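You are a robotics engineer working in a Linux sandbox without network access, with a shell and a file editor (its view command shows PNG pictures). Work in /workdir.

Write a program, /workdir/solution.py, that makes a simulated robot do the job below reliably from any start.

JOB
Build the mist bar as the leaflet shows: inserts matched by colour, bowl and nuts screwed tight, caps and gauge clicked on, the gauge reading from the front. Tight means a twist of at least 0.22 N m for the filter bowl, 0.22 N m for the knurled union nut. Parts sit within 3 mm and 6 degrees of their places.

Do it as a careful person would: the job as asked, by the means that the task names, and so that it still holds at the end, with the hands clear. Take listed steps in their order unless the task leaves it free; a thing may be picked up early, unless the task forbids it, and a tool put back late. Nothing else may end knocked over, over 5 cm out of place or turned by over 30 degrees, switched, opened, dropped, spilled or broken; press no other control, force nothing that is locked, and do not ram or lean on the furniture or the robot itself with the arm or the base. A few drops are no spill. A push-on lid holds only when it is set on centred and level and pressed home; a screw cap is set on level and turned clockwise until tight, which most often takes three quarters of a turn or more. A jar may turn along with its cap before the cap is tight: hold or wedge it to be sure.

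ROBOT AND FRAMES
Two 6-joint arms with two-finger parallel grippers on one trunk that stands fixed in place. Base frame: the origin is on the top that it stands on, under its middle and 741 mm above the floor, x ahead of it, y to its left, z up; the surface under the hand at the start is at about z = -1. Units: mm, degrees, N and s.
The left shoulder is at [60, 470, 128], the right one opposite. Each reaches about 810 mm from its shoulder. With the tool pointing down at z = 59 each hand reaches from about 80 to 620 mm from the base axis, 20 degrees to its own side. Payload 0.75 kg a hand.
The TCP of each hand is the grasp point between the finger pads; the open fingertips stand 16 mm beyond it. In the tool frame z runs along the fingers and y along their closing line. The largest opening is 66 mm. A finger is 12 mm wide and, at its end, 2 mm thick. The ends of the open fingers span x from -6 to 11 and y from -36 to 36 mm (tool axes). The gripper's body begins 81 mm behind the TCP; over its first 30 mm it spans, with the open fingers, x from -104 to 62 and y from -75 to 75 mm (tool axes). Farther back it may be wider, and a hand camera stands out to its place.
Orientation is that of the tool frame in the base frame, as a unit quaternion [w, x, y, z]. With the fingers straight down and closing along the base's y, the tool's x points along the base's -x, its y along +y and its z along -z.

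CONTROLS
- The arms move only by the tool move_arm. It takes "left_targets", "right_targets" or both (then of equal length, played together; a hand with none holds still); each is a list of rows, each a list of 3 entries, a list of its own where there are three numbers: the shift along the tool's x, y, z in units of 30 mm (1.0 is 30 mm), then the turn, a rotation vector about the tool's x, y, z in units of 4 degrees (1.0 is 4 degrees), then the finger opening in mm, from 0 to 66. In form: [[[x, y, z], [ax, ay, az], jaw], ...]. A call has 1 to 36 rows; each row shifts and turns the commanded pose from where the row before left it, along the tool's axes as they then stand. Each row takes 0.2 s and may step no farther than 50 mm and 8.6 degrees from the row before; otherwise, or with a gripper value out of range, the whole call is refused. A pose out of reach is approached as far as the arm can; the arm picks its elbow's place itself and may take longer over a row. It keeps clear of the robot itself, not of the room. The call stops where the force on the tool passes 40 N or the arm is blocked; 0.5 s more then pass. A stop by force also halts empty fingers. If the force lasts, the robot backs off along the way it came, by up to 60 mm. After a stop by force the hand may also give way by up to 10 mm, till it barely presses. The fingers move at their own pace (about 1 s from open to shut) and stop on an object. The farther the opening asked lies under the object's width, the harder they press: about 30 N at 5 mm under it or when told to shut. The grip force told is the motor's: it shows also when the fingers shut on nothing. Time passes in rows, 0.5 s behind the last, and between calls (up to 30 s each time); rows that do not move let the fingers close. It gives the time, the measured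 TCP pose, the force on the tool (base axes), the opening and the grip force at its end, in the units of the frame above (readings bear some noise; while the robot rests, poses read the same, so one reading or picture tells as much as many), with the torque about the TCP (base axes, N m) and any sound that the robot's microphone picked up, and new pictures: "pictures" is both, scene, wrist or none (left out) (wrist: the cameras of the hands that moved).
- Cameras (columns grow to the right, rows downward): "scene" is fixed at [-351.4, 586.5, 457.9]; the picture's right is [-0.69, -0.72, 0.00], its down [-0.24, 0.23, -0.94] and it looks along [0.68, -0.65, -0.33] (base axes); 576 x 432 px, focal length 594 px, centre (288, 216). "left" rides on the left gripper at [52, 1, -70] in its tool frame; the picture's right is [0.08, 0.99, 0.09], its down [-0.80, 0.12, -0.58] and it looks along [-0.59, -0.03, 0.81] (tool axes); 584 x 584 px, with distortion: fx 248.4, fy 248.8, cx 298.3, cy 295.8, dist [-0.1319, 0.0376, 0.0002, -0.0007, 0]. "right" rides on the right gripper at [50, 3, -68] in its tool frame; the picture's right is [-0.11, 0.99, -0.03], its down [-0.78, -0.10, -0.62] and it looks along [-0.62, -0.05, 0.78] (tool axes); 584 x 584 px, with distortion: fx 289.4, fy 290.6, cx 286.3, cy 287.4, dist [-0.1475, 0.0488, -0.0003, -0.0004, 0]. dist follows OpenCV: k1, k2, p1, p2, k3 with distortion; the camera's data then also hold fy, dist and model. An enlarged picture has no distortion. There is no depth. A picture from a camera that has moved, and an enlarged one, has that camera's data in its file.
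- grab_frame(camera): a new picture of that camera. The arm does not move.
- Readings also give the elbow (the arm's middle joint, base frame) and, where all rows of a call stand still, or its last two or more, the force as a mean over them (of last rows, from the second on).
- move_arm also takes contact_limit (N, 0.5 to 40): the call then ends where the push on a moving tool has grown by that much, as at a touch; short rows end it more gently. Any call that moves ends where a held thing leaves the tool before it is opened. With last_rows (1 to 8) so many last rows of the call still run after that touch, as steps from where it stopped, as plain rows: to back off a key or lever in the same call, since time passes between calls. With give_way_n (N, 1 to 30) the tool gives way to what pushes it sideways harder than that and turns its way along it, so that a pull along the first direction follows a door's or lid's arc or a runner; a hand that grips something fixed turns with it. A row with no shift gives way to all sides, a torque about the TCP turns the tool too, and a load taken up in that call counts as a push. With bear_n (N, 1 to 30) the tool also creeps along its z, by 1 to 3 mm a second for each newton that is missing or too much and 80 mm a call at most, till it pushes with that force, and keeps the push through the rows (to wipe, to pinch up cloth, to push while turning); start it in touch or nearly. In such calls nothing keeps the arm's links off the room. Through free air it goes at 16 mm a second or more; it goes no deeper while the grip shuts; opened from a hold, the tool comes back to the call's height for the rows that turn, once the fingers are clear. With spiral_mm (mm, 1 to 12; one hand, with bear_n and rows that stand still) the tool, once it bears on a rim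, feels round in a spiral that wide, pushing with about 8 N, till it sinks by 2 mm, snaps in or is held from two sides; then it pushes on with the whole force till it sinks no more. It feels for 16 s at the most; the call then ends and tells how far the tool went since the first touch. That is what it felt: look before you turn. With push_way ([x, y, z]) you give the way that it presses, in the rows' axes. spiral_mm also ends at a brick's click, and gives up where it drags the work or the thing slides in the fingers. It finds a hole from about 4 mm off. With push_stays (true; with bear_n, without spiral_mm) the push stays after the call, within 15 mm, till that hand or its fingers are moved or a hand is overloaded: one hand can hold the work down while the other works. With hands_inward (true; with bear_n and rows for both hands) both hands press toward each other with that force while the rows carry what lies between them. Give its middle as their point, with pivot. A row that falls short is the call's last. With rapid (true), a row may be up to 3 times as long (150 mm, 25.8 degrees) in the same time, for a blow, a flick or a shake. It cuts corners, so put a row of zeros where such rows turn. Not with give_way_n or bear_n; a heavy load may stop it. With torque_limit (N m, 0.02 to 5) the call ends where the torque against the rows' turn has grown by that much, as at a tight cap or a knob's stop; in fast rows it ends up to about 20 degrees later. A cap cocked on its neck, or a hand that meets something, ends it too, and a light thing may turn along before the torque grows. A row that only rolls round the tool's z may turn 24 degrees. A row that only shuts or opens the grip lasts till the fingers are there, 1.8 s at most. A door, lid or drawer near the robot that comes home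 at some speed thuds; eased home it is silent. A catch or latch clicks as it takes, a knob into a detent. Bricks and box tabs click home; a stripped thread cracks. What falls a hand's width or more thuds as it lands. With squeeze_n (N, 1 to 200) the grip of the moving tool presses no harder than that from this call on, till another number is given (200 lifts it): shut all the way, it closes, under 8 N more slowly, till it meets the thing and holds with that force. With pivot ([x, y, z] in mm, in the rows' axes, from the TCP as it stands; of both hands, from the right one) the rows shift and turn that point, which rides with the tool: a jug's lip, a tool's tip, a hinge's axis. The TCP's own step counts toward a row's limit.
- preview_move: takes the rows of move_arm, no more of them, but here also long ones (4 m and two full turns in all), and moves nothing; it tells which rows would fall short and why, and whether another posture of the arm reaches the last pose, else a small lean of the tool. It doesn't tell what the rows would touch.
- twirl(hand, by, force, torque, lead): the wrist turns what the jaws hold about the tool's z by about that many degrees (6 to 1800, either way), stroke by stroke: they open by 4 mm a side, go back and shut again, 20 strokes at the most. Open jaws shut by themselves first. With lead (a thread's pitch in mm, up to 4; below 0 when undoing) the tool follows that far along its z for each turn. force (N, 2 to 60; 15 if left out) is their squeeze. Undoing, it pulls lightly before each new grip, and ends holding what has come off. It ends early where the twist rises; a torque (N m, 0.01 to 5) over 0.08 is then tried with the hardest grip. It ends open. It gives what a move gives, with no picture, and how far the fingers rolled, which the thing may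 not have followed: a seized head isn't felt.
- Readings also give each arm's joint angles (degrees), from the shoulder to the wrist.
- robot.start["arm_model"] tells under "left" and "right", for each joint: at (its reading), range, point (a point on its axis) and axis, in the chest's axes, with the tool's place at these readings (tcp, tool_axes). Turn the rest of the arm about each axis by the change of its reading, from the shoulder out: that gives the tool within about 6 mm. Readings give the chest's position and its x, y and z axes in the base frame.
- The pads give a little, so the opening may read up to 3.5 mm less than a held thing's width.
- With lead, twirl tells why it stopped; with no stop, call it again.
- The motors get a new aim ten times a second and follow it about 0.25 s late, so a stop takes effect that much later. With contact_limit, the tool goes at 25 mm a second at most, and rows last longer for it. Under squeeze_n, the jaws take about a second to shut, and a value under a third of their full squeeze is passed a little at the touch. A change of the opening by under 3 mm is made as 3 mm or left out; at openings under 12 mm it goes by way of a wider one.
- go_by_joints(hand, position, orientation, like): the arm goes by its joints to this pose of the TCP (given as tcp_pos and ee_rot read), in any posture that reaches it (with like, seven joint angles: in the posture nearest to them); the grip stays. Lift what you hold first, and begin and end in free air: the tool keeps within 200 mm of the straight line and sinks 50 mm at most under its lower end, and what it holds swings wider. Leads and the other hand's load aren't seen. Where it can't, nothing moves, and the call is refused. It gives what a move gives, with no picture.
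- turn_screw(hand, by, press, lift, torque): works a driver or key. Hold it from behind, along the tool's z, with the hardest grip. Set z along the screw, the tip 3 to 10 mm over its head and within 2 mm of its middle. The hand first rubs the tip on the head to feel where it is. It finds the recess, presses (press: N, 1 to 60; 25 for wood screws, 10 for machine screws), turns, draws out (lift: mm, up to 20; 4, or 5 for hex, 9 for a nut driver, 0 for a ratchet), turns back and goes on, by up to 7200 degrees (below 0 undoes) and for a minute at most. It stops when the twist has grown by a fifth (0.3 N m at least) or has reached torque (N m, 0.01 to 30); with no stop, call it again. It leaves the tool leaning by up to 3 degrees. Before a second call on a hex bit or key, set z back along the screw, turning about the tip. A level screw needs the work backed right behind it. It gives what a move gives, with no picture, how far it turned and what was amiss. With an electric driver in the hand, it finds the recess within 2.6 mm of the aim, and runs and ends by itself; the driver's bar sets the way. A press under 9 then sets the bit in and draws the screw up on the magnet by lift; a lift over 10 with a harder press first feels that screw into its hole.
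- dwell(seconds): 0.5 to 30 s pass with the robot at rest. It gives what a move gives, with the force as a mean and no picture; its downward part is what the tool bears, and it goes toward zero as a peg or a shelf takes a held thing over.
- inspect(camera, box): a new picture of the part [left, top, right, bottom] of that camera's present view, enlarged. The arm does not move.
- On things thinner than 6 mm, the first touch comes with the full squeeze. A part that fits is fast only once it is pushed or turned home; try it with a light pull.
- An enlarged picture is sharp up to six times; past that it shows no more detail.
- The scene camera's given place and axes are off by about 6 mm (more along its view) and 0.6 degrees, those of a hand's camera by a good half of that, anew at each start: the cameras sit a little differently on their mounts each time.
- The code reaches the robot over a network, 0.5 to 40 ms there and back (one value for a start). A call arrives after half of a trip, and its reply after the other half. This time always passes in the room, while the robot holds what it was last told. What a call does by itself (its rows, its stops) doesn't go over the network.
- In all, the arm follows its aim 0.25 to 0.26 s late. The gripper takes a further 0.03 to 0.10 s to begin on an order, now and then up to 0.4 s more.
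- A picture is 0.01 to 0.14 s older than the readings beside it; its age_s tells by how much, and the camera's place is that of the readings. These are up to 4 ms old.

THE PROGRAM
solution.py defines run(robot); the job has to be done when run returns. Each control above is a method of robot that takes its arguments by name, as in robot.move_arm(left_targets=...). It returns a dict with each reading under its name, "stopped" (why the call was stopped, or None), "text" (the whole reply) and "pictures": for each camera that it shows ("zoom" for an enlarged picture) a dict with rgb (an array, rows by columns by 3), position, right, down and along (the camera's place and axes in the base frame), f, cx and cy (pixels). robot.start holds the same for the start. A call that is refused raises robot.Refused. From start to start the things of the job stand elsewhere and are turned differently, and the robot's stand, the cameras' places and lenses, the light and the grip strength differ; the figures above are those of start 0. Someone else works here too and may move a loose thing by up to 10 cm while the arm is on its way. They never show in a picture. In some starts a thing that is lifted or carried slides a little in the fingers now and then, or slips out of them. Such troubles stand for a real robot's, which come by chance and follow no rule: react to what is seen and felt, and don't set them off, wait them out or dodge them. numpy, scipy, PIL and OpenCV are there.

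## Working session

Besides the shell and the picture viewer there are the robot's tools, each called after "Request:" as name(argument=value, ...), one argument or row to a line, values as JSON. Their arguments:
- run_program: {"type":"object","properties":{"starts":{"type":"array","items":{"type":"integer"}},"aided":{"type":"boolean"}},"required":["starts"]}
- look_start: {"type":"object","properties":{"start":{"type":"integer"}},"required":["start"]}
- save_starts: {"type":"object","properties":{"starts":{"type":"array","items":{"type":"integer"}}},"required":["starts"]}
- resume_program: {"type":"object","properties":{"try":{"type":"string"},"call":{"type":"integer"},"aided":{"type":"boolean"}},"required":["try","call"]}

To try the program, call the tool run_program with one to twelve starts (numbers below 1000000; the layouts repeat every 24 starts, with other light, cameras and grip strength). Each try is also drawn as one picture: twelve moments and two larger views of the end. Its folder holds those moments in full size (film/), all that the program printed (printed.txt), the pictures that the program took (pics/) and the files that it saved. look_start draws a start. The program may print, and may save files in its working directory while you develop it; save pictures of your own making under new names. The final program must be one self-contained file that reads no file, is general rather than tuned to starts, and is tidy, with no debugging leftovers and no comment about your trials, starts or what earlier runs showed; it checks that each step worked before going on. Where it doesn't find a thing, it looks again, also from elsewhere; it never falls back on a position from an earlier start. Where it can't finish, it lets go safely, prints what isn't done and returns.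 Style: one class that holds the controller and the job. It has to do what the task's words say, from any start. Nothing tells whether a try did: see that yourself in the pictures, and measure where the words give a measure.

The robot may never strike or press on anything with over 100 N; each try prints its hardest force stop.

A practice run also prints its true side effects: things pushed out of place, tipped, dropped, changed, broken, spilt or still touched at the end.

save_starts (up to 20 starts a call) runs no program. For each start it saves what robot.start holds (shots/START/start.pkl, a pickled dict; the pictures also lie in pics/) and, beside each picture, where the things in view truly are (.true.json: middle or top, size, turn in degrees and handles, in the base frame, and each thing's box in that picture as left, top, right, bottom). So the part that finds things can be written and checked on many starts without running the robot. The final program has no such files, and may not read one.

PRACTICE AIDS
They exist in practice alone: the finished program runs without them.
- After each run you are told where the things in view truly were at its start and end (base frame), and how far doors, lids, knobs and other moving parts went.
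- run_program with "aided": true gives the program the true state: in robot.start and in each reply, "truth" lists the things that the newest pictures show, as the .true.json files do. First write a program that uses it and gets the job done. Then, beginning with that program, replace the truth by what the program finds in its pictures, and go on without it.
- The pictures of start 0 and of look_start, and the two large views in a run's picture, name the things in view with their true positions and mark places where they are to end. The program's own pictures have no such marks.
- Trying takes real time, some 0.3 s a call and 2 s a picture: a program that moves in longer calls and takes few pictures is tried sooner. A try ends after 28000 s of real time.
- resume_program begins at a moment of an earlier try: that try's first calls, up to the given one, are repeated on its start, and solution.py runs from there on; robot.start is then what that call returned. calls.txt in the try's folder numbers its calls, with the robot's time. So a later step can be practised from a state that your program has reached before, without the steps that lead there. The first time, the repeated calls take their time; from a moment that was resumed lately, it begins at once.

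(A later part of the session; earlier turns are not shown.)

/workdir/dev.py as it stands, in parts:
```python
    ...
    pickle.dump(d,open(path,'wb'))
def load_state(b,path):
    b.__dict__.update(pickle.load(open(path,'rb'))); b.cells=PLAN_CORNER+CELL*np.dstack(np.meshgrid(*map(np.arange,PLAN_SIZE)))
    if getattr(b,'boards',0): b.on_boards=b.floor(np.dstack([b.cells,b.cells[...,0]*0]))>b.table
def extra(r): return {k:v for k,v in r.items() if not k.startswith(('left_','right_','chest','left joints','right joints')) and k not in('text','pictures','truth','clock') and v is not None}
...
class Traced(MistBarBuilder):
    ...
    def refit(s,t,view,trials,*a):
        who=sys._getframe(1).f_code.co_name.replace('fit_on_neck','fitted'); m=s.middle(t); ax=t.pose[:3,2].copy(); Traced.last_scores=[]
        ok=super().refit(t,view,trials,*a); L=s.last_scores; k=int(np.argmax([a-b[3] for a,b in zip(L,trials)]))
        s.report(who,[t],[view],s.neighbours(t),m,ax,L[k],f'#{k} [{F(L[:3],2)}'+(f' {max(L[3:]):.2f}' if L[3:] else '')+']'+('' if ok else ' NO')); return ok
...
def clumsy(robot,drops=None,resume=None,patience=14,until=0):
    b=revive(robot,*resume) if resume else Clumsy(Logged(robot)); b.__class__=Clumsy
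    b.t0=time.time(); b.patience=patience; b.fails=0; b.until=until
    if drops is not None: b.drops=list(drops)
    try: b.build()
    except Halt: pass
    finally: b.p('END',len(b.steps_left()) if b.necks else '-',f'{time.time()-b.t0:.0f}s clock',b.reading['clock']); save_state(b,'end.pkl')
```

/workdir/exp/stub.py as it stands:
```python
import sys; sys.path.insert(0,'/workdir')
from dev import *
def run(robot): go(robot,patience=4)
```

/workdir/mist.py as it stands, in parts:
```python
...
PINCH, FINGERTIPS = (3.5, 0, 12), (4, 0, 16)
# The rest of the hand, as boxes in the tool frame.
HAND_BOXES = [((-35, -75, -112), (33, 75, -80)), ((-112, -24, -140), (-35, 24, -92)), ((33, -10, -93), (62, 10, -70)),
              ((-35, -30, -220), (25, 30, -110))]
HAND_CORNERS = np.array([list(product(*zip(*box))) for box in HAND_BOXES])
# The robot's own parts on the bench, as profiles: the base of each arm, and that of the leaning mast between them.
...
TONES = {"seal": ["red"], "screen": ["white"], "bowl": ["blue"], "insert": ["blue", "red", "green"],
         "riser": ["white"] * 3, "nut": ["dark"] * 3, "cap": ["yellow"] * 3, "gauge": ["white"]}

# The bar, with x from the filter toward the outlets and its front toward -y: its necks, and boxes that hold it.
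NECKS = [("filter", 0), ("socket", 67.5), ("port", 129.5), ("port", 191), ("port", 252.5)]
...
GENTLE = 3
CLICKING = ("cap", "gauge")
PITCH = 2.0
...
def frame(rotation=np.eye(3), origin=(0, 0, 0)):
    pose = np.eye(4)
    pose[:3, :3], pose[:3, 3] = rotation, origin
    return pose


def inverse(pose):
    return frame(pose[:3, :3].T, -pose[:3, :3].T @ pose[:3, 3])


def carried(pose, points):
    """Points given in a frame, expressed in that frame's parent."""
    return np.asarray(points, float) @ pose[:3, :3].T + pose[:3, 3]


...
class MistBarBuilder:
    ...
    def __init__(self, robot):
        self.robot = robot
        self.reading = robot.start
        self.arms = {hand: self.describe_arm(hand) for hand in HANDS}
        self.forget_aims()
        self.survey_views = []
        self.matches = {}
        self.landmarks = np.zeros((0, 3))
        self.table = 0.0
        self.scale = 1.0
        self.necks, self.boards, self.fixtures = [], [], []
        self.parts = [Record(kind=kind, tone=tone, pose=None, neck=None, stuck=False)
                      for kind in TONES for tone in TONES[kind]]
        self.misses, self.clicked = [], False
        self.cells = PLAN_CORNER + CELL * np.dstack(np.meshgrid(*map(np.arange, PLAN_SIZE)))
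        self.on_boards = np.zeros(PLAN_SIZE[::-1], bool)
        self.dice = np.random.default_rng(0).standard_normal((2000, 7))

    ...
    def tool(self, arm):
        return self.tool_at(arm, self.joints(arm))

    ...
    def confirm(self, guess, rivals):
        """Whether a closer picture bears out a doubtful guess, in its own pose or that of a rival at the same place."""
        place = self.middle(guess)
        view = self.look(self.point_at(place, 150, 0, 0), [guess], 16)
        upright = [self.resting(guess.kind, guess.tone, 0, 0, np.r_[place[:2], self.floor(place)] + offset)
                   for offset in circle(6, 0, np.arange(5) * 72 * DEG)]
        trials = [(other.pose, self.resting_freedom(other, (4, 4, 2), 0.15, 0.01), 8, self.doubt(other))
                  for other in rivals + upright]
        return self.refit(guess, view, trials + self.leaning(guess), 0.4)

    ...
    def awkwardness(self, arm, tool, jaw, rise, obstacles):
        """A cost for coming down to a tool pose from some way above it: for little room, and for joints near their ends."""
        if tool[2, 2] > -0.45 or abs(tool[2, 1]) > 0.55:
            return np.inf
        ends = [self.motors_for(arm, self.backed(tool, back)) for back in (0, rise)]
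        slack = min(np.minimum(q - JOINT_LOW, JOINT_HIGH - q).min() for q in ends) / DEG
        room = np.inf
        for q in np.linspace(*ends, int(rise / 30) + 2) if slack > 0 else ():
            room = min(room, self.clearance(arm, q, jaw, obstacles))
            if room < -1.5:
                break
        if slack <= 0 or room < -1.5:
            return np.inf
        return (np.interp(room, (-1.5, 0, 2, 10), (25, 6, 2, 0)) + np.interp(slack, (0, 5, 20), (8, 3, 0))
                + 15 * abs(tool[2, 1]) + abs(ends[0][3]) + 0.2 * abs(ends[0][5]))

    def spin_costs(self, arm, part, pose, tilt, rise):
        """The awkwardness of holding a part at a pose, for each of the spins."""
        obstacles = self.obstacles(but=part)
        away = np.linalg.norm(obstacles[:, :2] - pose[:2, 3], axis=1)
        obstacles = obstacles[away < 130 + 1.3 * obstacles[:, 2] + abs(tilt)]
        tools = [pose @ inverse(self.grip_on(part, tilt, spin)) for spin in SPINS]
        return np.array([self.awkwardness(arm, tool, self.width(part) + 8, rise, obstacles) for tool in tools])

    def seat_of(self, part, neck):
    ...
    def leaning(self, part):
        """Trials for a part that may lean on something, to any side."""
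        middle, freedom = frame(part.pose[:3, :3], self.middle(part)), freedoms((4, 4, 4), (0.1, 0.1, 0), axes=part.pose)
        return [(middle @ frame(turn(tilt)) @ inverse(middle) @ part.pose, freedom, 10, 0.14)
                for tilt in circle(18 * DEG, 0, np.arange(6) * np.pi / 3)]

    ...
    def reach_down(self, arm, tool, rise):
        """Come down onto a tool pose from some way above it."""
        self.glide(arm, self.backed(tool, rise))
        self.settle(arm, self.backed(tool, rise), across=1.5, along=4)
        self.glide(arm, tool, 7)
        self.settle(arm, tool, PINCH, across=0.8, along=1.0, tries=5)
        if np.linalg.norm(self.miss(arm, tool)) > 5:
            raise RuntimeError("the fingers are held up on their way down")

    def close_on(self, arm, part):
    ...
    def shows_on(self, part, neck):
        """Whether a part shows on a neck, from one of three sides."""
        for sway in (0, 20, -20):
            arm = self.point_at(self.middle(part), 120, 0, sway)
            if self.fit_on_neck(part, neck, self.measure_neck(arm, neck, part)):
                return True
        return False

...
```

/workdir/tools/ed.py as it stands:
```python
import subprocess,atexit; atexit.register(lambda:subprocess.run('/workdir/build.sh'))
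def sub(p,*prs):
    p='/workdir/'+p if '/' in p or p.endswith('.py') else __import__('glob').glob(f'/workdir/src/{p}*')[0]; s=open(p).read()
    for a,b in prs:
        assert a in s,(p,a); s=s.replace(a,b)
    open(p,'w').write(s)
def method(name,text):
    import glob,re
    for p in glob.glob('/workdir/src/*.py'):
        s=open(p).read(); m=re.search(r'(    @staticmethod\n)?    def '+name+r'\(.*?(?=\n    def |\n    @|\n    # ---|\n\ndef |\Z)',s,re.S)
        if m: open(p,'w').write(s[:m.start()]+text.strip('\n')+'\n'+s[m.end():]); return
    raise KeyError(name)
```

View /workdir/viz/m.png

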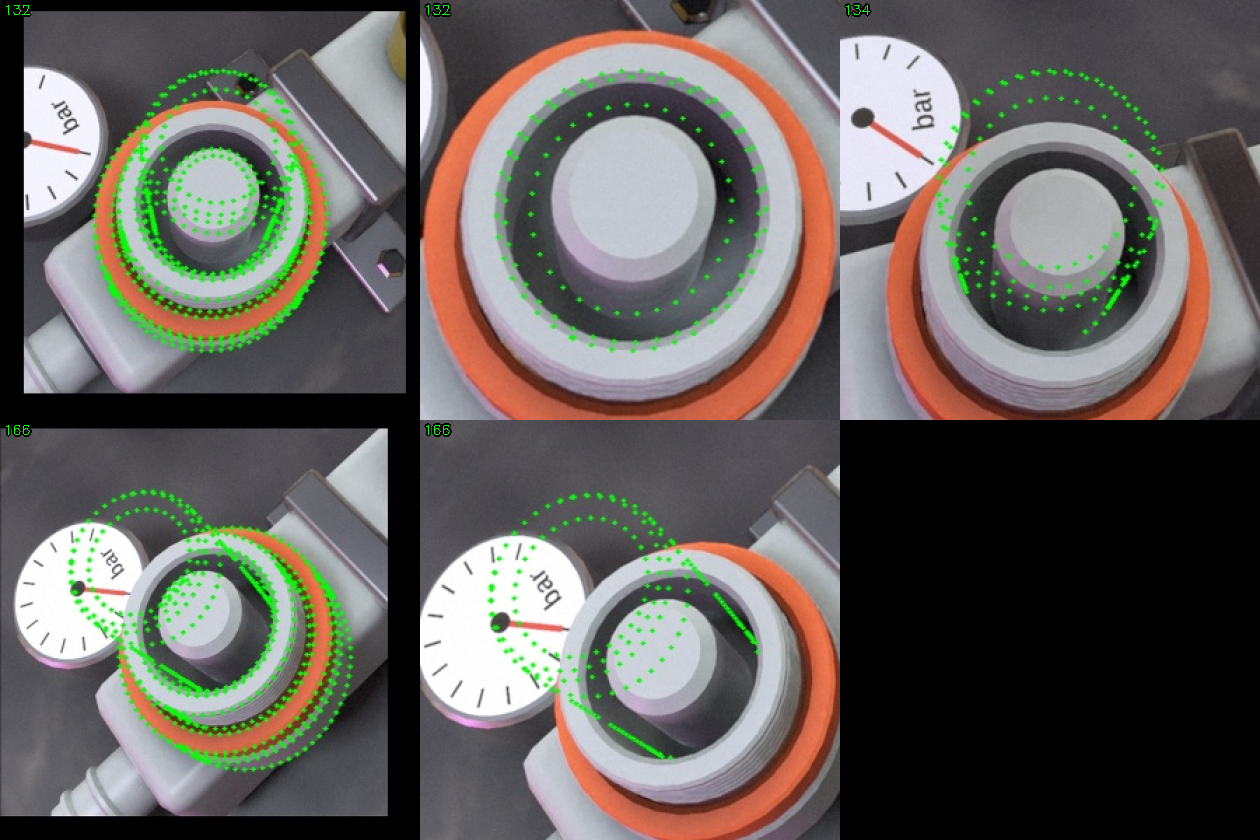

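```bash
cd /workdir && python3 - <<'E'
import sys; sys.path.insert(0,'tools')
from ed import *
sub('90',("for sway in (0, 20, -20):","for sway in (20, -20, 30):"),("Whether a part shows on a neck, from one of three sides.","Whether a part shows on a neck in one of three slanting views."))
sub('60',("return self.refit(guess, view, trials + self.leaning(guess), 0.4)","return self.refit(guess, view, trials + self.leaning(guess), 0.31 if guess.kind in GREY else 0.4)"))
sub('07',('CLICKING = ("cap", "gauge")','CLICKING = ("cap", "gauge")'),
 ('''"cap": ["yellow"] * 3, "gauge": ["white"]}
''','''"cap": ["yellow"] * 3, "gauge": ["white"]}
GREY = ("nut", "gauge")
'''))
sub('70',('''        return (np.interp(room, (-1.5, 0, 2, 10), (25, 6, 2, 0)) + np.interp(slack, (0, 5, 20), (8, 3, 0))
                + 15 * abs(tool[2, 1]) + abs(ends[0][3]) + 0.2 * abs(ends[0][5]))
''','''        return (np.interp(room, (-1.5, 0, 2, 10), (25, 6, 2, 0)) + np.interp(slack, (0, 5, 20), (8, 3, 0))
                + 15 * abs(tool[2, 1]) + abs(ends[0][3]) + 0.2 * abs(ends[0][5]) + self.hindrance(arm, tool))

    def hindrance(self, arm, tool):
        """A cost for a pose that the arm may not get to: close to its own base, or like one where it was held up."""
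        base = carried(inverse(tool), np.r_[arm.shoulder[:2], 30])
        gap = min(np.linalg.norm(base - np.clip(base, *box)) for box in HAND_BOXES + [FINGERS_BOX])
        alike = [np.linalg.norm((pose - tool)[:3, 3]) < 20 and np.linalg.norm((pose - tool)[:3, :3]) < 0.6
                 for pose in self.holdups]
        return np.interp(gap, (100, 125, 160), (50, 12, 0)) + 60 * sum(alike)
'''))
sub('00',("HAND_CORNERS = np","FINGERS_BOX = ((-15, -36, -80), (15, 36, 16))\nHAND_CORNERS = np"),("# The rest of the hand, as boxes in the tool frame.","# The rest of the hand as boxes in the tool frame, and a box round both fingers."))
sub('30',("self.misses, self.clicked = [], False","self.misses, self.holdups, self.clicked = [], [], False"))
sub('80',('''> 5:
            raise RuntimeError("the fingers are held''','''> 5:
            self.holdups.append(tool)
            raise RuntimeError("the fingers are held'''))
sub('dev.py',("def load_state(b,path):\n    ","def load_state(b,path):\n    b.holdups=[]\n    "))
E
cat tools/t_plan.py; cat tools/res.sh; cat > solution.py <<'E'
import sys; sys.path.insert(0,'/workdir')
from dev import *
def run(robot): clumsy(robot,[],('049_start52',273),until=12)
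E
```

```text
import sys; sys.path.insert(0,'/workdir/tools')
from label import *
def world(n):
    r=Replay(f'/workdir/runs/0{10 if n in(0,11,12) else 30}_start{n}'); b=MistBarBuilder(r); load_state(b,f'/workdir/state/v{n}.pkl')
    z=b.landmarks[:,2]; b.table=np.median(z[np.abs(z+4)<10]); V=b.survey_views
    for a in b.arms.values(): a.load=None
    b.lay_out(V); b.find_bar(V); b.find_furniture(V); sc,L=pickle.load(open(f'/workdir/state/lab{n}.pkl','rb'))
    for p in b.parts:
        l=next(l for l in L if l.kind==p.kind); L=[x for x in L if x is not l]; p.pose=l.pose
    b.survey_views=[]; save_state(b,f'/workdir/state/w{n}.pkl')
def sim(b,n):
    o=[]; t0=time.time(); cm=b.cheapest_move; last=[0]
    def spy(*a): r=cm(*a); last[0]=r[0]; return r
    b.cheapest_move=spy
    for kind,neck in b.steps_left():
        p=b.choose_part(kind,neck); s=kind[:3]+':'
        for _ in range(5):
            try: m=b.plan_move(p,neck)
            except RuntimeError: s+='FAIL'; p.pose=b.seat_of(p,neck); break
            tilt=wrapped(np.arctan2(m.grip[0,2],m.grip[2,2])-np.pi)/DEG
            s+=m.arm.name[0].upper()+(f'{tilt:.0f}' if abs(tilt)>1 else '')+(f'({last[0]:.0f})' if last[0]>34 else '')+('' if m.last else ('>' if m.goal[2,2]>.9 else '~')); p.pose=m.goal
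            if m.last: break
        if HANDLING[kind].tight:
            p.pose=shifted(neck.pose,UP*HANDLING[kind].seat*b.scale)
            try: a,t,sp=b.plan_strokes(p,m.arm); s+=f'[{a.name[0]}{t or ""} {(sp[0]-sp[1])/DEG:.0f}]'
            except RuntimeError: s+='[FAIL]'
        p.neck=neck; neck.parts.append(p); o.append(s)
    print(n,f'{time.time()-t0:.0f}s',' '.join(o),flush=True)
if __name__=='__main__':
  for n in map(int,sys.argv[1:]):
    if not os.path.exists(f'/workdir/state/w{n}.pkl'): world(n)
    sim(blank(f'/workdir/state/w{n}.pkl'),n)
#!/bin/sh
# res.sh RUN CALL [patience] : solution.py that resumes;  res.sh : plain stub
cd /workdir
if [ -z "$1" ]; then cp exp/stub.py solution.py; else
printf "import sys; sys.path.insert(0,'/workdir')\nfrom dev import *\ndef run(robot): go(robot,('$1',$2),patience=${3:-4},until=${4:-0})\n" > solution.py; fi
```

Request:
resume_program(
  try="049_start52",
  call=273,
)

```text
start 52: the program ran to its end; ended at 519 s after 60 calls; force stops 0; side effects: none; picture: runs/053_start52/film.png
truly, at the start (base frame, mm): filter seal middle [295.0, 348.0, 23.0], turned 70.0 degrees; filter screen middle [403.0, 74.0, 29.0], turned 36.0 degrees; flow insert middle [205.0, -375.0, 23.0], turned 52.0 degrees; riser tube middle [172.0, 11.0, 34.0], turned 139.0 degrees; flow insert middle [188.0, -248.0, 23.0], turned -51.0 degrees; riser tube middle [155.0, 99.0, 34.0], turned 103.0 degrees; flow insert middle [196.0, -312.0, 23.0], turned 98.0 degrees; riser tube middle [429.0, -363.0, 34.0], turned -172.0 degrees; filter bowl middle [386.0, 396.0, 40.0], turned 147.0 degrees; pressure gauge middle [340.0, 146.0, 17.0], turned -14.0 degrees; knurled union nut middle [313.0, -241.0, 18.0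], turned 68.0 degrees; mist cap middle [261.0, -229.0, 19.0], turned -62.0 degrees; knurled union nut middle [329.0, -294.0, 18.0], turned 60.0 degrees; mist cap middle [261.0, -302.0, 19.0], turned -4.0 degrees; knurled union nut middle [310.0, -352.0, 18.0], turned 96.0 degrees; mist cap middle [272.0, -371.0, 19.0], turned -135.0 degrees
truly, at the end (base frame, mm): filter seal middle [289.0, 130.0, 55.0], turned 37.0 degrees; filter screen middle [289.0, 130.0, 83.0], turned 28.0 degrees; flow insert middle [267.0, -7.0, 68.0], turned 98.0 degrees; riser tube middle [172.0, 11.0, 34.0], turned 139.0 degrees; flow insert middle [188.0, -248.0, 23.0], turned -51.0 degrees; riser tube middle [155.0, 99.0, 34.0], turned 103.0 degrees; flow insert middle [196.0, -312.0, 23.0], turned 98.0 degrees; riser tube middle [429.0, -363.0, 34.0], turned -172.0 degrees; filter bowl middle [289.0, 130.0, 96.0], turned 103.0 degrees; pressure gauge middle [340.0, 146.0, 17.0], turned -14.0 degrees; knurled union nut middle [313.0, -241.0, 18.0], turned 68.0 degrees; mist cap middle [261.0, -229.0, 19.0], turned -62.0 degrees; knurled union nut middle [329.0, -294.0, 18.0], turned 60.0 degrees; mist cap middle [261.0, -302.0, 19.0], turned -4.0 degrees; knurled union nut middle [310.0, -352.0, 18.0], turned 96.0 degrees; mist cap middle [272.0, -371.0, 19.0], turned -135.0 degrees
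```

```bash
cd /workdir && cut -c1-170 runs/053_start52/out.txt; cat > solution.py <<'E'
import sys; sys.path.insert(0,'/workdir')
from dev import *
def run(robot): clumsy(robot,[],('049_start49',960),until=0)
E
```

```text
273 STEP insert 2 0s
279 stock 1 missing [] ['insert 240,-441,8 t109']
279   plan right 90 370,-170,4 22s
281   locate insert 0.50 d -0.4,0.4,-0.6 r 0.0,-1.3 at 244.9,-454.3,13.0 #0 [0.50,0.19]
286   shut -1.2 25.1
288   grip insert 0.44 d -0.0,0.4,0.4 r 0.0,-0.1 at 250.2,-452.0,57.3 #0 [0.44,0.44,0.43]
290   grip insert 0.41 d -0.2,-0.0,0.5 r -0.0,0.3 at 369.4,-169.2,38.0 #0 [0.41,0.40,0.40]
298   press 5.9/3 2.7/4 0.0/5 -0.4/4 -1.4/10 -1.4/11 -1.5/10 -1.4/4 xy 0.1,-0.4
300   plan left -20  1s
303   locate insert 0.62 d 0.5,1.1,-0.2 r -0.0,-0.1 at 371.5,-169.8,2.0 #0 [0.62,0.35]
311   shut -1.2 24.7
313   grip insert 0.56 d 0.4,0.2,0.4 r -0.5,-0.1 at 378.2,-167.9,44.2 #0 [0.56,0.58,0.57]
315   neck port 0.60 d -0.2,-0.7,1.1 r 0.0,0.0 at 262.6,-7.9,-2.2 
316   grip insert 0.52 d 0.1,-0.0,-0.1 r 0.2,0.3 at 294.1,-3.6,77.3 #0 [0.52,0.54,0.54]
319   grip insert 0.41 d -0.0,0.0,-0.0 r -0.1,-0.2 at 262.6,-7.4,69.1 #0 [0.41,0.40,0.20]
329   press 16.4/4 12.1/4 10.9/4 7.6/4 4.5/2 2.5/2 1.4/4 0.4/12 0.4/10 0.3/16 0.3/5 xy 0.3,-0.3
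333   fitted insert 0.48 d -0.1,-0.2,-0.2 r -0.1,-0.2 at 263.0,-8.4,53.3 #0 [0.48,0.48]
333 END 12 103s clock 518.7
```

Request:
resume_program(
  try="049_start49",
  call=960,
)

```text
start 49: the program ran to its end; ended at 1441 s after 65 calls; force stops 0; side effects: none; picture: runs/054_start49/film.png
truly, at the start (base frame, mm): filter seal middle [488.0, -421.0, 19.0], turned 153.0 degrees; filter screen middle [627.0, -98.0, 26.0], turned 55.0 degrees; flow insert middle [438.0, 355.0, 19.0], turned -145.0 degrees; riser tube middle [522.0, 219.0, 31.0], turned 57.0 degrees; flow insert middle [427.0, 230.0, 19.0], turned 141.0 degrees; riser tube middle [227.0, 130.0, 31.0], turned -74.0 degrees; flow insert middle [432.0, 292.0, 19.0], turned 84.0 degrees; riser tube middle [534.0, 172.0, 31.0], turned -122.0 degrees; filter bowl middle [402.0, -404.0, 30.0], turned 23.0 degrees; pressure gauge middle [369.0, -162.0, 14.0], turned 69.0 degrees; knurled union nut middle [319.0, 240.0, 15.0], turned -53.0 degrees; mist cap middle [359.0, 239.0, 16.0], turned 180.0 degrees; knurled union nut middle [334.0, 316.0, 15.0], turned 177.0 degrees; mist cap middle [385.0, 288.0, 16.0], turned 53.0 degrees; knurled union nut middle [311.0, 366.0, 15.0], turned 163.0 degrees; mist cap middle [384.0, 371.0, 16.0], turned 117.0 degrees
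truly, at the end (base frame, mm): filter seal middle [417.0, -142.0, 51.0], turned -174.0 degrees; flow insert middle [414.0, -5.0, 64.0], turned -23.0 degrees; riser tube middle [411.0, 125.0, 100.0], turned 37.0 degrees; flow insert middle [412.0, 60.0, 64.0], turned 127.0 degrees; riser tube middle [412.0, 60.0, 100.0], turned -106.0 degrees; flow insert middle [411.0, 125.0, 64.0], turned 60.0 degrees; riser tube middle [414.0, -5.0, 100.0], turned -135.0 degrees; filter bowl middle [417.0, -142.0, 94.0], turned -24.0 degrees; pressure gauge middle [416.0, -71.0, 69.0], turned 92.0 degrees; knurled union nut middle [414.0, -6.0, 69.0], turned 159.0 degrees; mist cap middle [414.0, -5.0, 138.0], turned 25.0 degrees; knurled union nut middle [411.0, 125.0, 69.0], turned 146.0 degrees; mist cap middle [412.0, 60.0, 138.0], turned -180.0 degrees; knurled union nut middle [412.0, 60.0, 69.0], turned -16.0 degrees; mist cap middle [411.0, 125.0, 138.0], turned 93.0 degrees; outlet parts board middle [344.0, 300.0, 5.0], turned 85.0 degrees
The mist bar is built.
```

```bash
cd /workdir && cut -c1-170 runs/054_start49/out.txt
```

```text
960 STEP gauge 1 0s
968   needle False 0.0 off 0.6
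968   confirm gauge 0.43 d 1.3,0.8,-4.2 r -1.4,-0.7 at 364.6,-173.2,19.6 #14 [0.10,0.11,0.09 0.43]
968 stock 1 missing [] ['gauge 370,-192,19 t91']
968   plan right 60 356,-264,-6 8s
970   needle False 0.0 off -0.2
970   locate gauge 0.35 d -2.3,-0.2,3.9 r 0.1,-1.6 at 366.0,-172.7,14.7 #0 [0.35,0.11,0.34 0.34]
975   shut -1.7 26.9
977   needle False 0.0 off -0.6
977   grip gauge 0.45 d -0.2,0.1,-0.7 r -0.0,-0.6 at 350.9,-178.2,56.0 #0 [0.45,0.43,0.44]
979   needle False 0.0 off 21.7
979   grip gauge 0.59 d 0.1,0.1,-0.3 r -0.0,0.4 at 356.9,-264.1,30.2 #0 [0.59,0.60,0.60]
985   press 5.5/2 2.3/3 0.7/5 0.6/4 0.6/11 0.6/0 xy -0.3,0.3
987   plan right 0  0s
990   needle True 32.8 off -12.2
990   locate gauge 0.51 d 0.2,-0.1,1.3 r -0.3,-0.2 at 355.6,-263.2,-6.2 #0 [0.51,0.21]
990   plan right 0  0s
992   needle True 0.2 off -12.4
992   locate gauge 0.48 d -0.0,-0.3,-0.3 r 0.1,-0.4 at 355.2,-263.3,-5.9 #0 [0.48,0.17]
996   shut -1.5 26.6
998   needle True -0.2 off -11.9
998   grip gauge 0.66 d 0.5,0.2,-0.4 r -1.1,0.3 at 355.8,-262.6,38.7 #0 [0.66,0.65,0.65]
1000   neck socket 0.59 d -0.1,-0.1,0.5 r 0.0,0.0 at 414.4,-66.9,-4.4 
1001   needle True -0.2 off -0.0
1001   grip gauge 0.61 d 0.0,0.0,-0.1 r 0.0,-0.1 at 428.1,-35.8,159.7 #0 [0.61,0.60,0.60]
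1004   needle True 0.1 off -0.0
1004   grip gauge 0.61 d 0.0,0.0,0.0 r 0.0,0.0 at 415.2,-67.1,65.4 #0 [0.61,0.61,0.61]
1018   ! None snap
1019   press 16.2/-5 11.8/2 8.8/3 7.4/3 9.0/-5 7.5/2 7.5/1 6.0/-0 5.3/2 0.5/10 0.3/11 -0.3/16 -1.1/18 -1.1/4 xy 0.2,0.3
1023   needle True 0.3 off 0.4
1023   fitted gauge 0.61 d -0.7,-0.2,1.1 r -0.1,0.2 at 414.9,-66.3,49.5 #0 [0.61,0.62]
1025 END 0 98s clock 1441.2
```

```bash
cd /workdir
(python3 tools/t_plan.py 0 1 3 11 12 13 14 18 19 22 > viz/plan.txt 2>&1 &) ; cat > solution.py <<'E'
import sys; sys.path.insert(0,'/workdir')
from dev import *
def run(robot): clumsy(robot,[],('049_start48',258),until=12)
E
```

```text
(no output)
```

Request:
resume_program(
  try="049_start48",
  call=258,
)

```text
start 48: the program ran to its end; ended at 470 s after 42 calls; force stops 0; side effects: none; picture: runs/055_start48/film.png
truly, at the start (base frame, mm): filter screen middle [427.0, 164.0, 29.0], turned 101.0 degrees; flow insert middle [198.0, -338.0, 23.0], turned -68.0 degrees; riser tube middle [351.0, -60.0, 34.0], turned -122.0 degrees; flow insert middle [246.0, -218.0, 23.0], turned -67.0 degrees; riser tube middle [154.0, -38.0, 34.0], turned 45.0 degrees; flow insert middle [211.0, -279.0, 23.0], turned -130.0 degrees; riser tube middle [528.0, -280.0, 34.0], turned -96.0 degrees; filter bowl middle [295.0, 355.0, 33.0], turned -109.0 degrees; pressure gauge middle [319.0, 146.0, 18.0], turned -30.0 degrees; knurled union nut middle [345.0, -241.0, 19.0], turned 122.0 degrees; mist cap middle [282.0, -235.0, 19.0], turned -11.0 degrees; knurled union nut middle [325.0, -311.0, 19.0], turned -35.0 degrees; mist cap middle [274.0, -293.0, 19.0], turned 137.0 degrees; knurled union nut middle [312.0, -372.0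, 19.0], turned 91.0 degrees; mist cap middle [241.0, -348.0, 19.0], turned -161.0 degrees; outlet parts board middle [293.0, -297.0, 9.0], turned -102.0 degrees
truly, at the end (base frame, mm): filter seal middle [269.0, 90.0, 53.0], turned 166.0 degrees; filter screen middle [269.0, 90.0, 79.0], turned 89.0 degrees; flow insert middle [271.0, -40.0, 64.0], turned -86.0 degrees; riser tube middle [351.0, -60.0, 34.0], turned -122.0 degrees; flow insert middle [246.0, -219.0, 23.0], turned -67.0 degrees; riser tube middle [154.0, -38.0, 34.0], turned 45.0 degrees; flow insert middle [211.0, -280.0, 23.0], turned -130.0 degrees; riser tube middle [528.0, -280.0, 34.0], turned -96.0 degrees; filter bowl middle [269.0, 90.0, 93.0], turned 6.0 degrees; pressure gauge middle [319.0, 146.0, 18.0], turned -30.0 degrees; knurled union nut middle [345.0, -242.0, 19.0], turned 122.0 degrees; mist cap middle [282.0, -235.0, 19.0], turned -11.0 degrees; knurled union nut middle [326.0, -311.0, 19.0], turned -35.0 degrees; mist cap middle [274.0, -293.0, 19.0], turned 137.0 degrees; knurled union nut middle [312.0, -372.0, 19.0], turned 91.0 degrees; mist cap middle [241.0, -349.0, 19.0], turned -161.0 degrees
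```

```bash
cd /workdir && cut -c1-130 runs/055_start48/out.txt | grep -v "grip \|press"; cat > solution.py <<'E'
import sys; sys.path.insert(0,'/workdir')
from dev import *
def run(robot): clumsy(robot,[],('049_start51',280),until=12)
E
```

```text
258 STEP insert 2 0s
266   confirm insert 0.51 d -1.0,-2.3,0.6 r 34.2,-23.9 at 203.5,-339.1,13.5 #5 [0.18,0.06,0.14 0.52]
266 stock 1 missing [] ['insert 193,-337,23 t48']
266   plan right -20  1s
268   locate insert 0.48 d -2.2,0.3,1.7 r -2.8,-2.5 at 186.0,-334.1,31.6 #1 [0.42,0.48]
268   plan right 90 417,-352,5 15s
270   locate insert 0.54 d 3.4,-0.3,0.4 r -0.0,-0.3 at 203.3,-338.1,14.6 #1 [0.28,0.54]
270   plan right -20  1s
272   locate insert 0.56 d -0.3,-0.2,0.6 r 0.7,-0.8 at 204.1,-338.3,14.6 #0 [0.56,0.48]
276   shut -0.9 22.8
280   neck port 0.61 d -0.2,0.6,0.5 r 0.0,0.0 at 274.0,-39.9,-0.7 
300   fitted insert 0.48 d -0.4,-0.0,0.4 r 0.5,-0.1 at 274.1,-40.0,50.6 #0 [0.48,0.49]
300 END 12 71s clock 470.1
```

Request:
resume_program(
  try="049_start51",
  call=280,
)

```text
start 51: the program ran to its end; ended at 533 s after 58 calls; force stops 0; side effects: none; picture: runs/056_start51/film.png
truly, at the start (base frame, mm): filter seal middle [205.0, 285.0, 15.0], turned -132.0 degrees; filter screen middle [416.0, 227.0, 22.0], turned 12.0 degrees; flow insert middle [346.0, -413.0, 15.0], turned 35.0 degrees; riser tube middle [351.0, -81.0, 27.0], turned 106.0 degrees; flow insert middle [289.0, -304.0, 15.0], turned -118.0 degrees; riser tube middle [243.0, -147.0, 0.0], turned 20.0 degrees; flow insert middle [318.0, -359.0, 15.0], turned -82.0 degrees; riser tube middle [304.0, -562.0, 27.0], turned 3.0 degrees; filter bowl middle [307.0, 264.0, 26.0], turned -19.0 degrees; pressure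 gauge middle [304.0, 93.0, 10.0], turned 78.0 degrees; knurled union nut middle [401.0, -252.0, 11.0], turned -157.0 degrees; mist cap middle [345.0, -277.0, 12.0], turned -165.0 degrees; knurled union nut middle [434.0, -313.0, 11.0], turned 150.0 degrees; mist cap middle [372.0, -341.0, 12.0], turned -91.0 degrees; knurled union nut middle [447.0, -364.0, 11.0], turned 102.0 degrees; mist cap middle [387.0, -397.0, 12.0], turned -63.0 degrees
truly, at the end (base frame, mm): filter seal middle [251.0, 40.0, 47.0], turned 143.0 degrees; flow insert middle [275.0, -92.0, 59.0], turned -9.0 degrees; riser tube middle [351.0, -81.0, 27.0], turned 106.0 degrees; flow insert middle [289.0, -304.0, 15.0], turned -118.0 degrees; riser tube middle [243.0, -147.0, 0.0], turned 20.0 degrees; flow insert middle [318.0, -359.0, 15.0], turned -82.0 degrees; riser tube middle [304.0, -562.0, 27.0], turned 3.0 degrees; filter bowl middle [251.0, 40.0, 89.0], turned 10.0 degrees; pressure gauge middle [304.0, 93.0, 10.0], turned 78.0 degrees; knurled union nut middle [401.0, -252.0, 11.0], turned -157.0 degrees; mist cap middle [345.0, -277.0, 12.0], turned -165.0 degrees; knurled union nut middle [434.0, -313.0, 11.0], turned 150.0 degrees; mist cap middle [372.0, -341.0, 12.0], turned -91.0 degrees; knurled union nut middle [447.0, -364.0, 11.0], turned 102.0 degrees; mist cap middle [387.0, -397.0, 12.0], turned -63.0 degrees; outlet parts board middle [395.0, -318.0, 2.0], turned -62.0 degrees
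```

```bash
cd /workdir && cut -c1-130 runs/056_start51/out.txt | grep -v "grip \|press"; cat viz/plan.txt
```

```text
280 STEP insert 2 0s
280   plan right 60 416,-480,-9 6s
282   locate insert 0.46 d -0.8,1.2,0.5 r -0.8,-3.4 at 249.1,-465.9,-1.8 #0 [0.46,0.27]
289   shut -1.2 21.0
307   plan right 0  0s
309   locate insert 0.65 d -0.0,0.3,-4.4 r -0.1,-0.3 at 415.4,-479.2,-8.0 #0 [0.65,0.38]
315   shut -1.2 21.0
319   neck port 0.53 d 0.3,0.6,1.1 r 0.0,0.0 at 279.4,-88.7,-9.2 
338   fitted insert 0.57 d 0.2,0.1,0.4 r 0.5,0.0 at 279.2,-88.9,43.7 #0 [0.57,0.57]
338 END 12 68s clock 533.3
0 13s sea:L scr:L bow:L-38(62)>L[l 240] ins:R ins:R ins:R ris:R ris:R ris:R nut:R[r 220] nut:R[r 100] nut:R[r 100] cap:R cap:R cap:R gau:L-20(45)
1 30s sea:R scr:R38(61)>R bow:R60(61)>R[r 240] ins:L10 ins:L ins:L ris:L10 ris:L-38(62)>L ris:L nut:L20(35)[r10 100] nut:L[l 240] nut:L[l 240] cap:L-20(37) cap:L cap:L gau:R20(40)
3 15s sea:L scr:L bow:L60(61)>L[l 240] ins:R ins:R ins:R ris:R ris:R60(85)>R ris:R nut:R[r 220] nut:R[r 90] nut:R[r 140] cap:R cap:R cap:R gau:L-20(40)
11 4s sea:R scr:R bow:R[r 240] ins:L10 ins:L ins:L10 ris:L ris:L ris:L nut:L[l 200] nut:L[l 90] nut:L[l 160] cap:L cap:L cap:L gau:R
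12 12s sea:R(36) scr:R bow:R60(73)>R[r 240] ins:L ins:L ins:L ris:L ris:R ris:L nut:L[l 220] nut:L[l 90] nut:L[l 100] cap:L cap:L cap:L gau:R
13 55s sea:L scr:R90(104)~R60(64)>L bow:L-48(67)>L[l 240] ins:R ins:R ins:R ris:R ris:R ris:R135(114)~R60(63)>R nut:R[r 220] nut:R[r 100] nut:R[r 240] cap:R cap:R cap:R gau:L
14 4s sea:L scr:L bow:L-20(40)[l 240] ins:R ins:R ins:R ris:L ris:R ris:R nut:R[r 220] nut:R[r 240] nut:R[r 240] cap:R-10(36) cap:R cap:R gau:L
18 11s sea:L scr:L bow:L[l 240] ins:R ins:R ins:R ris:R ris:R-48(66)>R ris:R nut:R[r 220] nut:R[r 240] nut:R[r 240] cap:R cap:R cap:R gau:L
19 20s sea:L scr:L bow:L60(71)>L[l 240] ins:R ins:R ins:R ris:L ris:L60(63)>L ris:R nut:R[r 220] nut:R[r 240] nut:R[r 230] cap:R cap:R(51) cap:R gau:L
22 3s sea:R scr:R bow:R[r 240] ins:L ins:L ins:L ris:L ris:L ris:L nut:L[l 100] nut:L[l 80] nut:L[l 80] cap:L cap:L cap:L gau:R
```

```bash
cd /workdir && grep "STEP gauge" runs/048_start4[237]/out.txt; grep -h "needle" runs/04[68]*/out.txt -A1 | grep -B1 "fitted gauge" | grep needle | awk '{printf $NF" "}'
```

```text
runs/048_start42/out.txt:1315 STEP gauge 1 1474s
runs/048_start43/out.txt:1194 STEP gauge 1 1406s
runs/048_start47/out.txt:1065 STEP gauge 1 1185s
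0.3 -0.3 -0.7 -0.1 0.1 0.2 -0.1 0.5 0.1 -0.1 0.2 -0.4 -0.3 0.2 0.0 -0.1 -0.1 0.2 0.3 -0.1 0.3 -0.3 0.1 -0.1 -0.2 -0.0 -0.2 -1.1 
```

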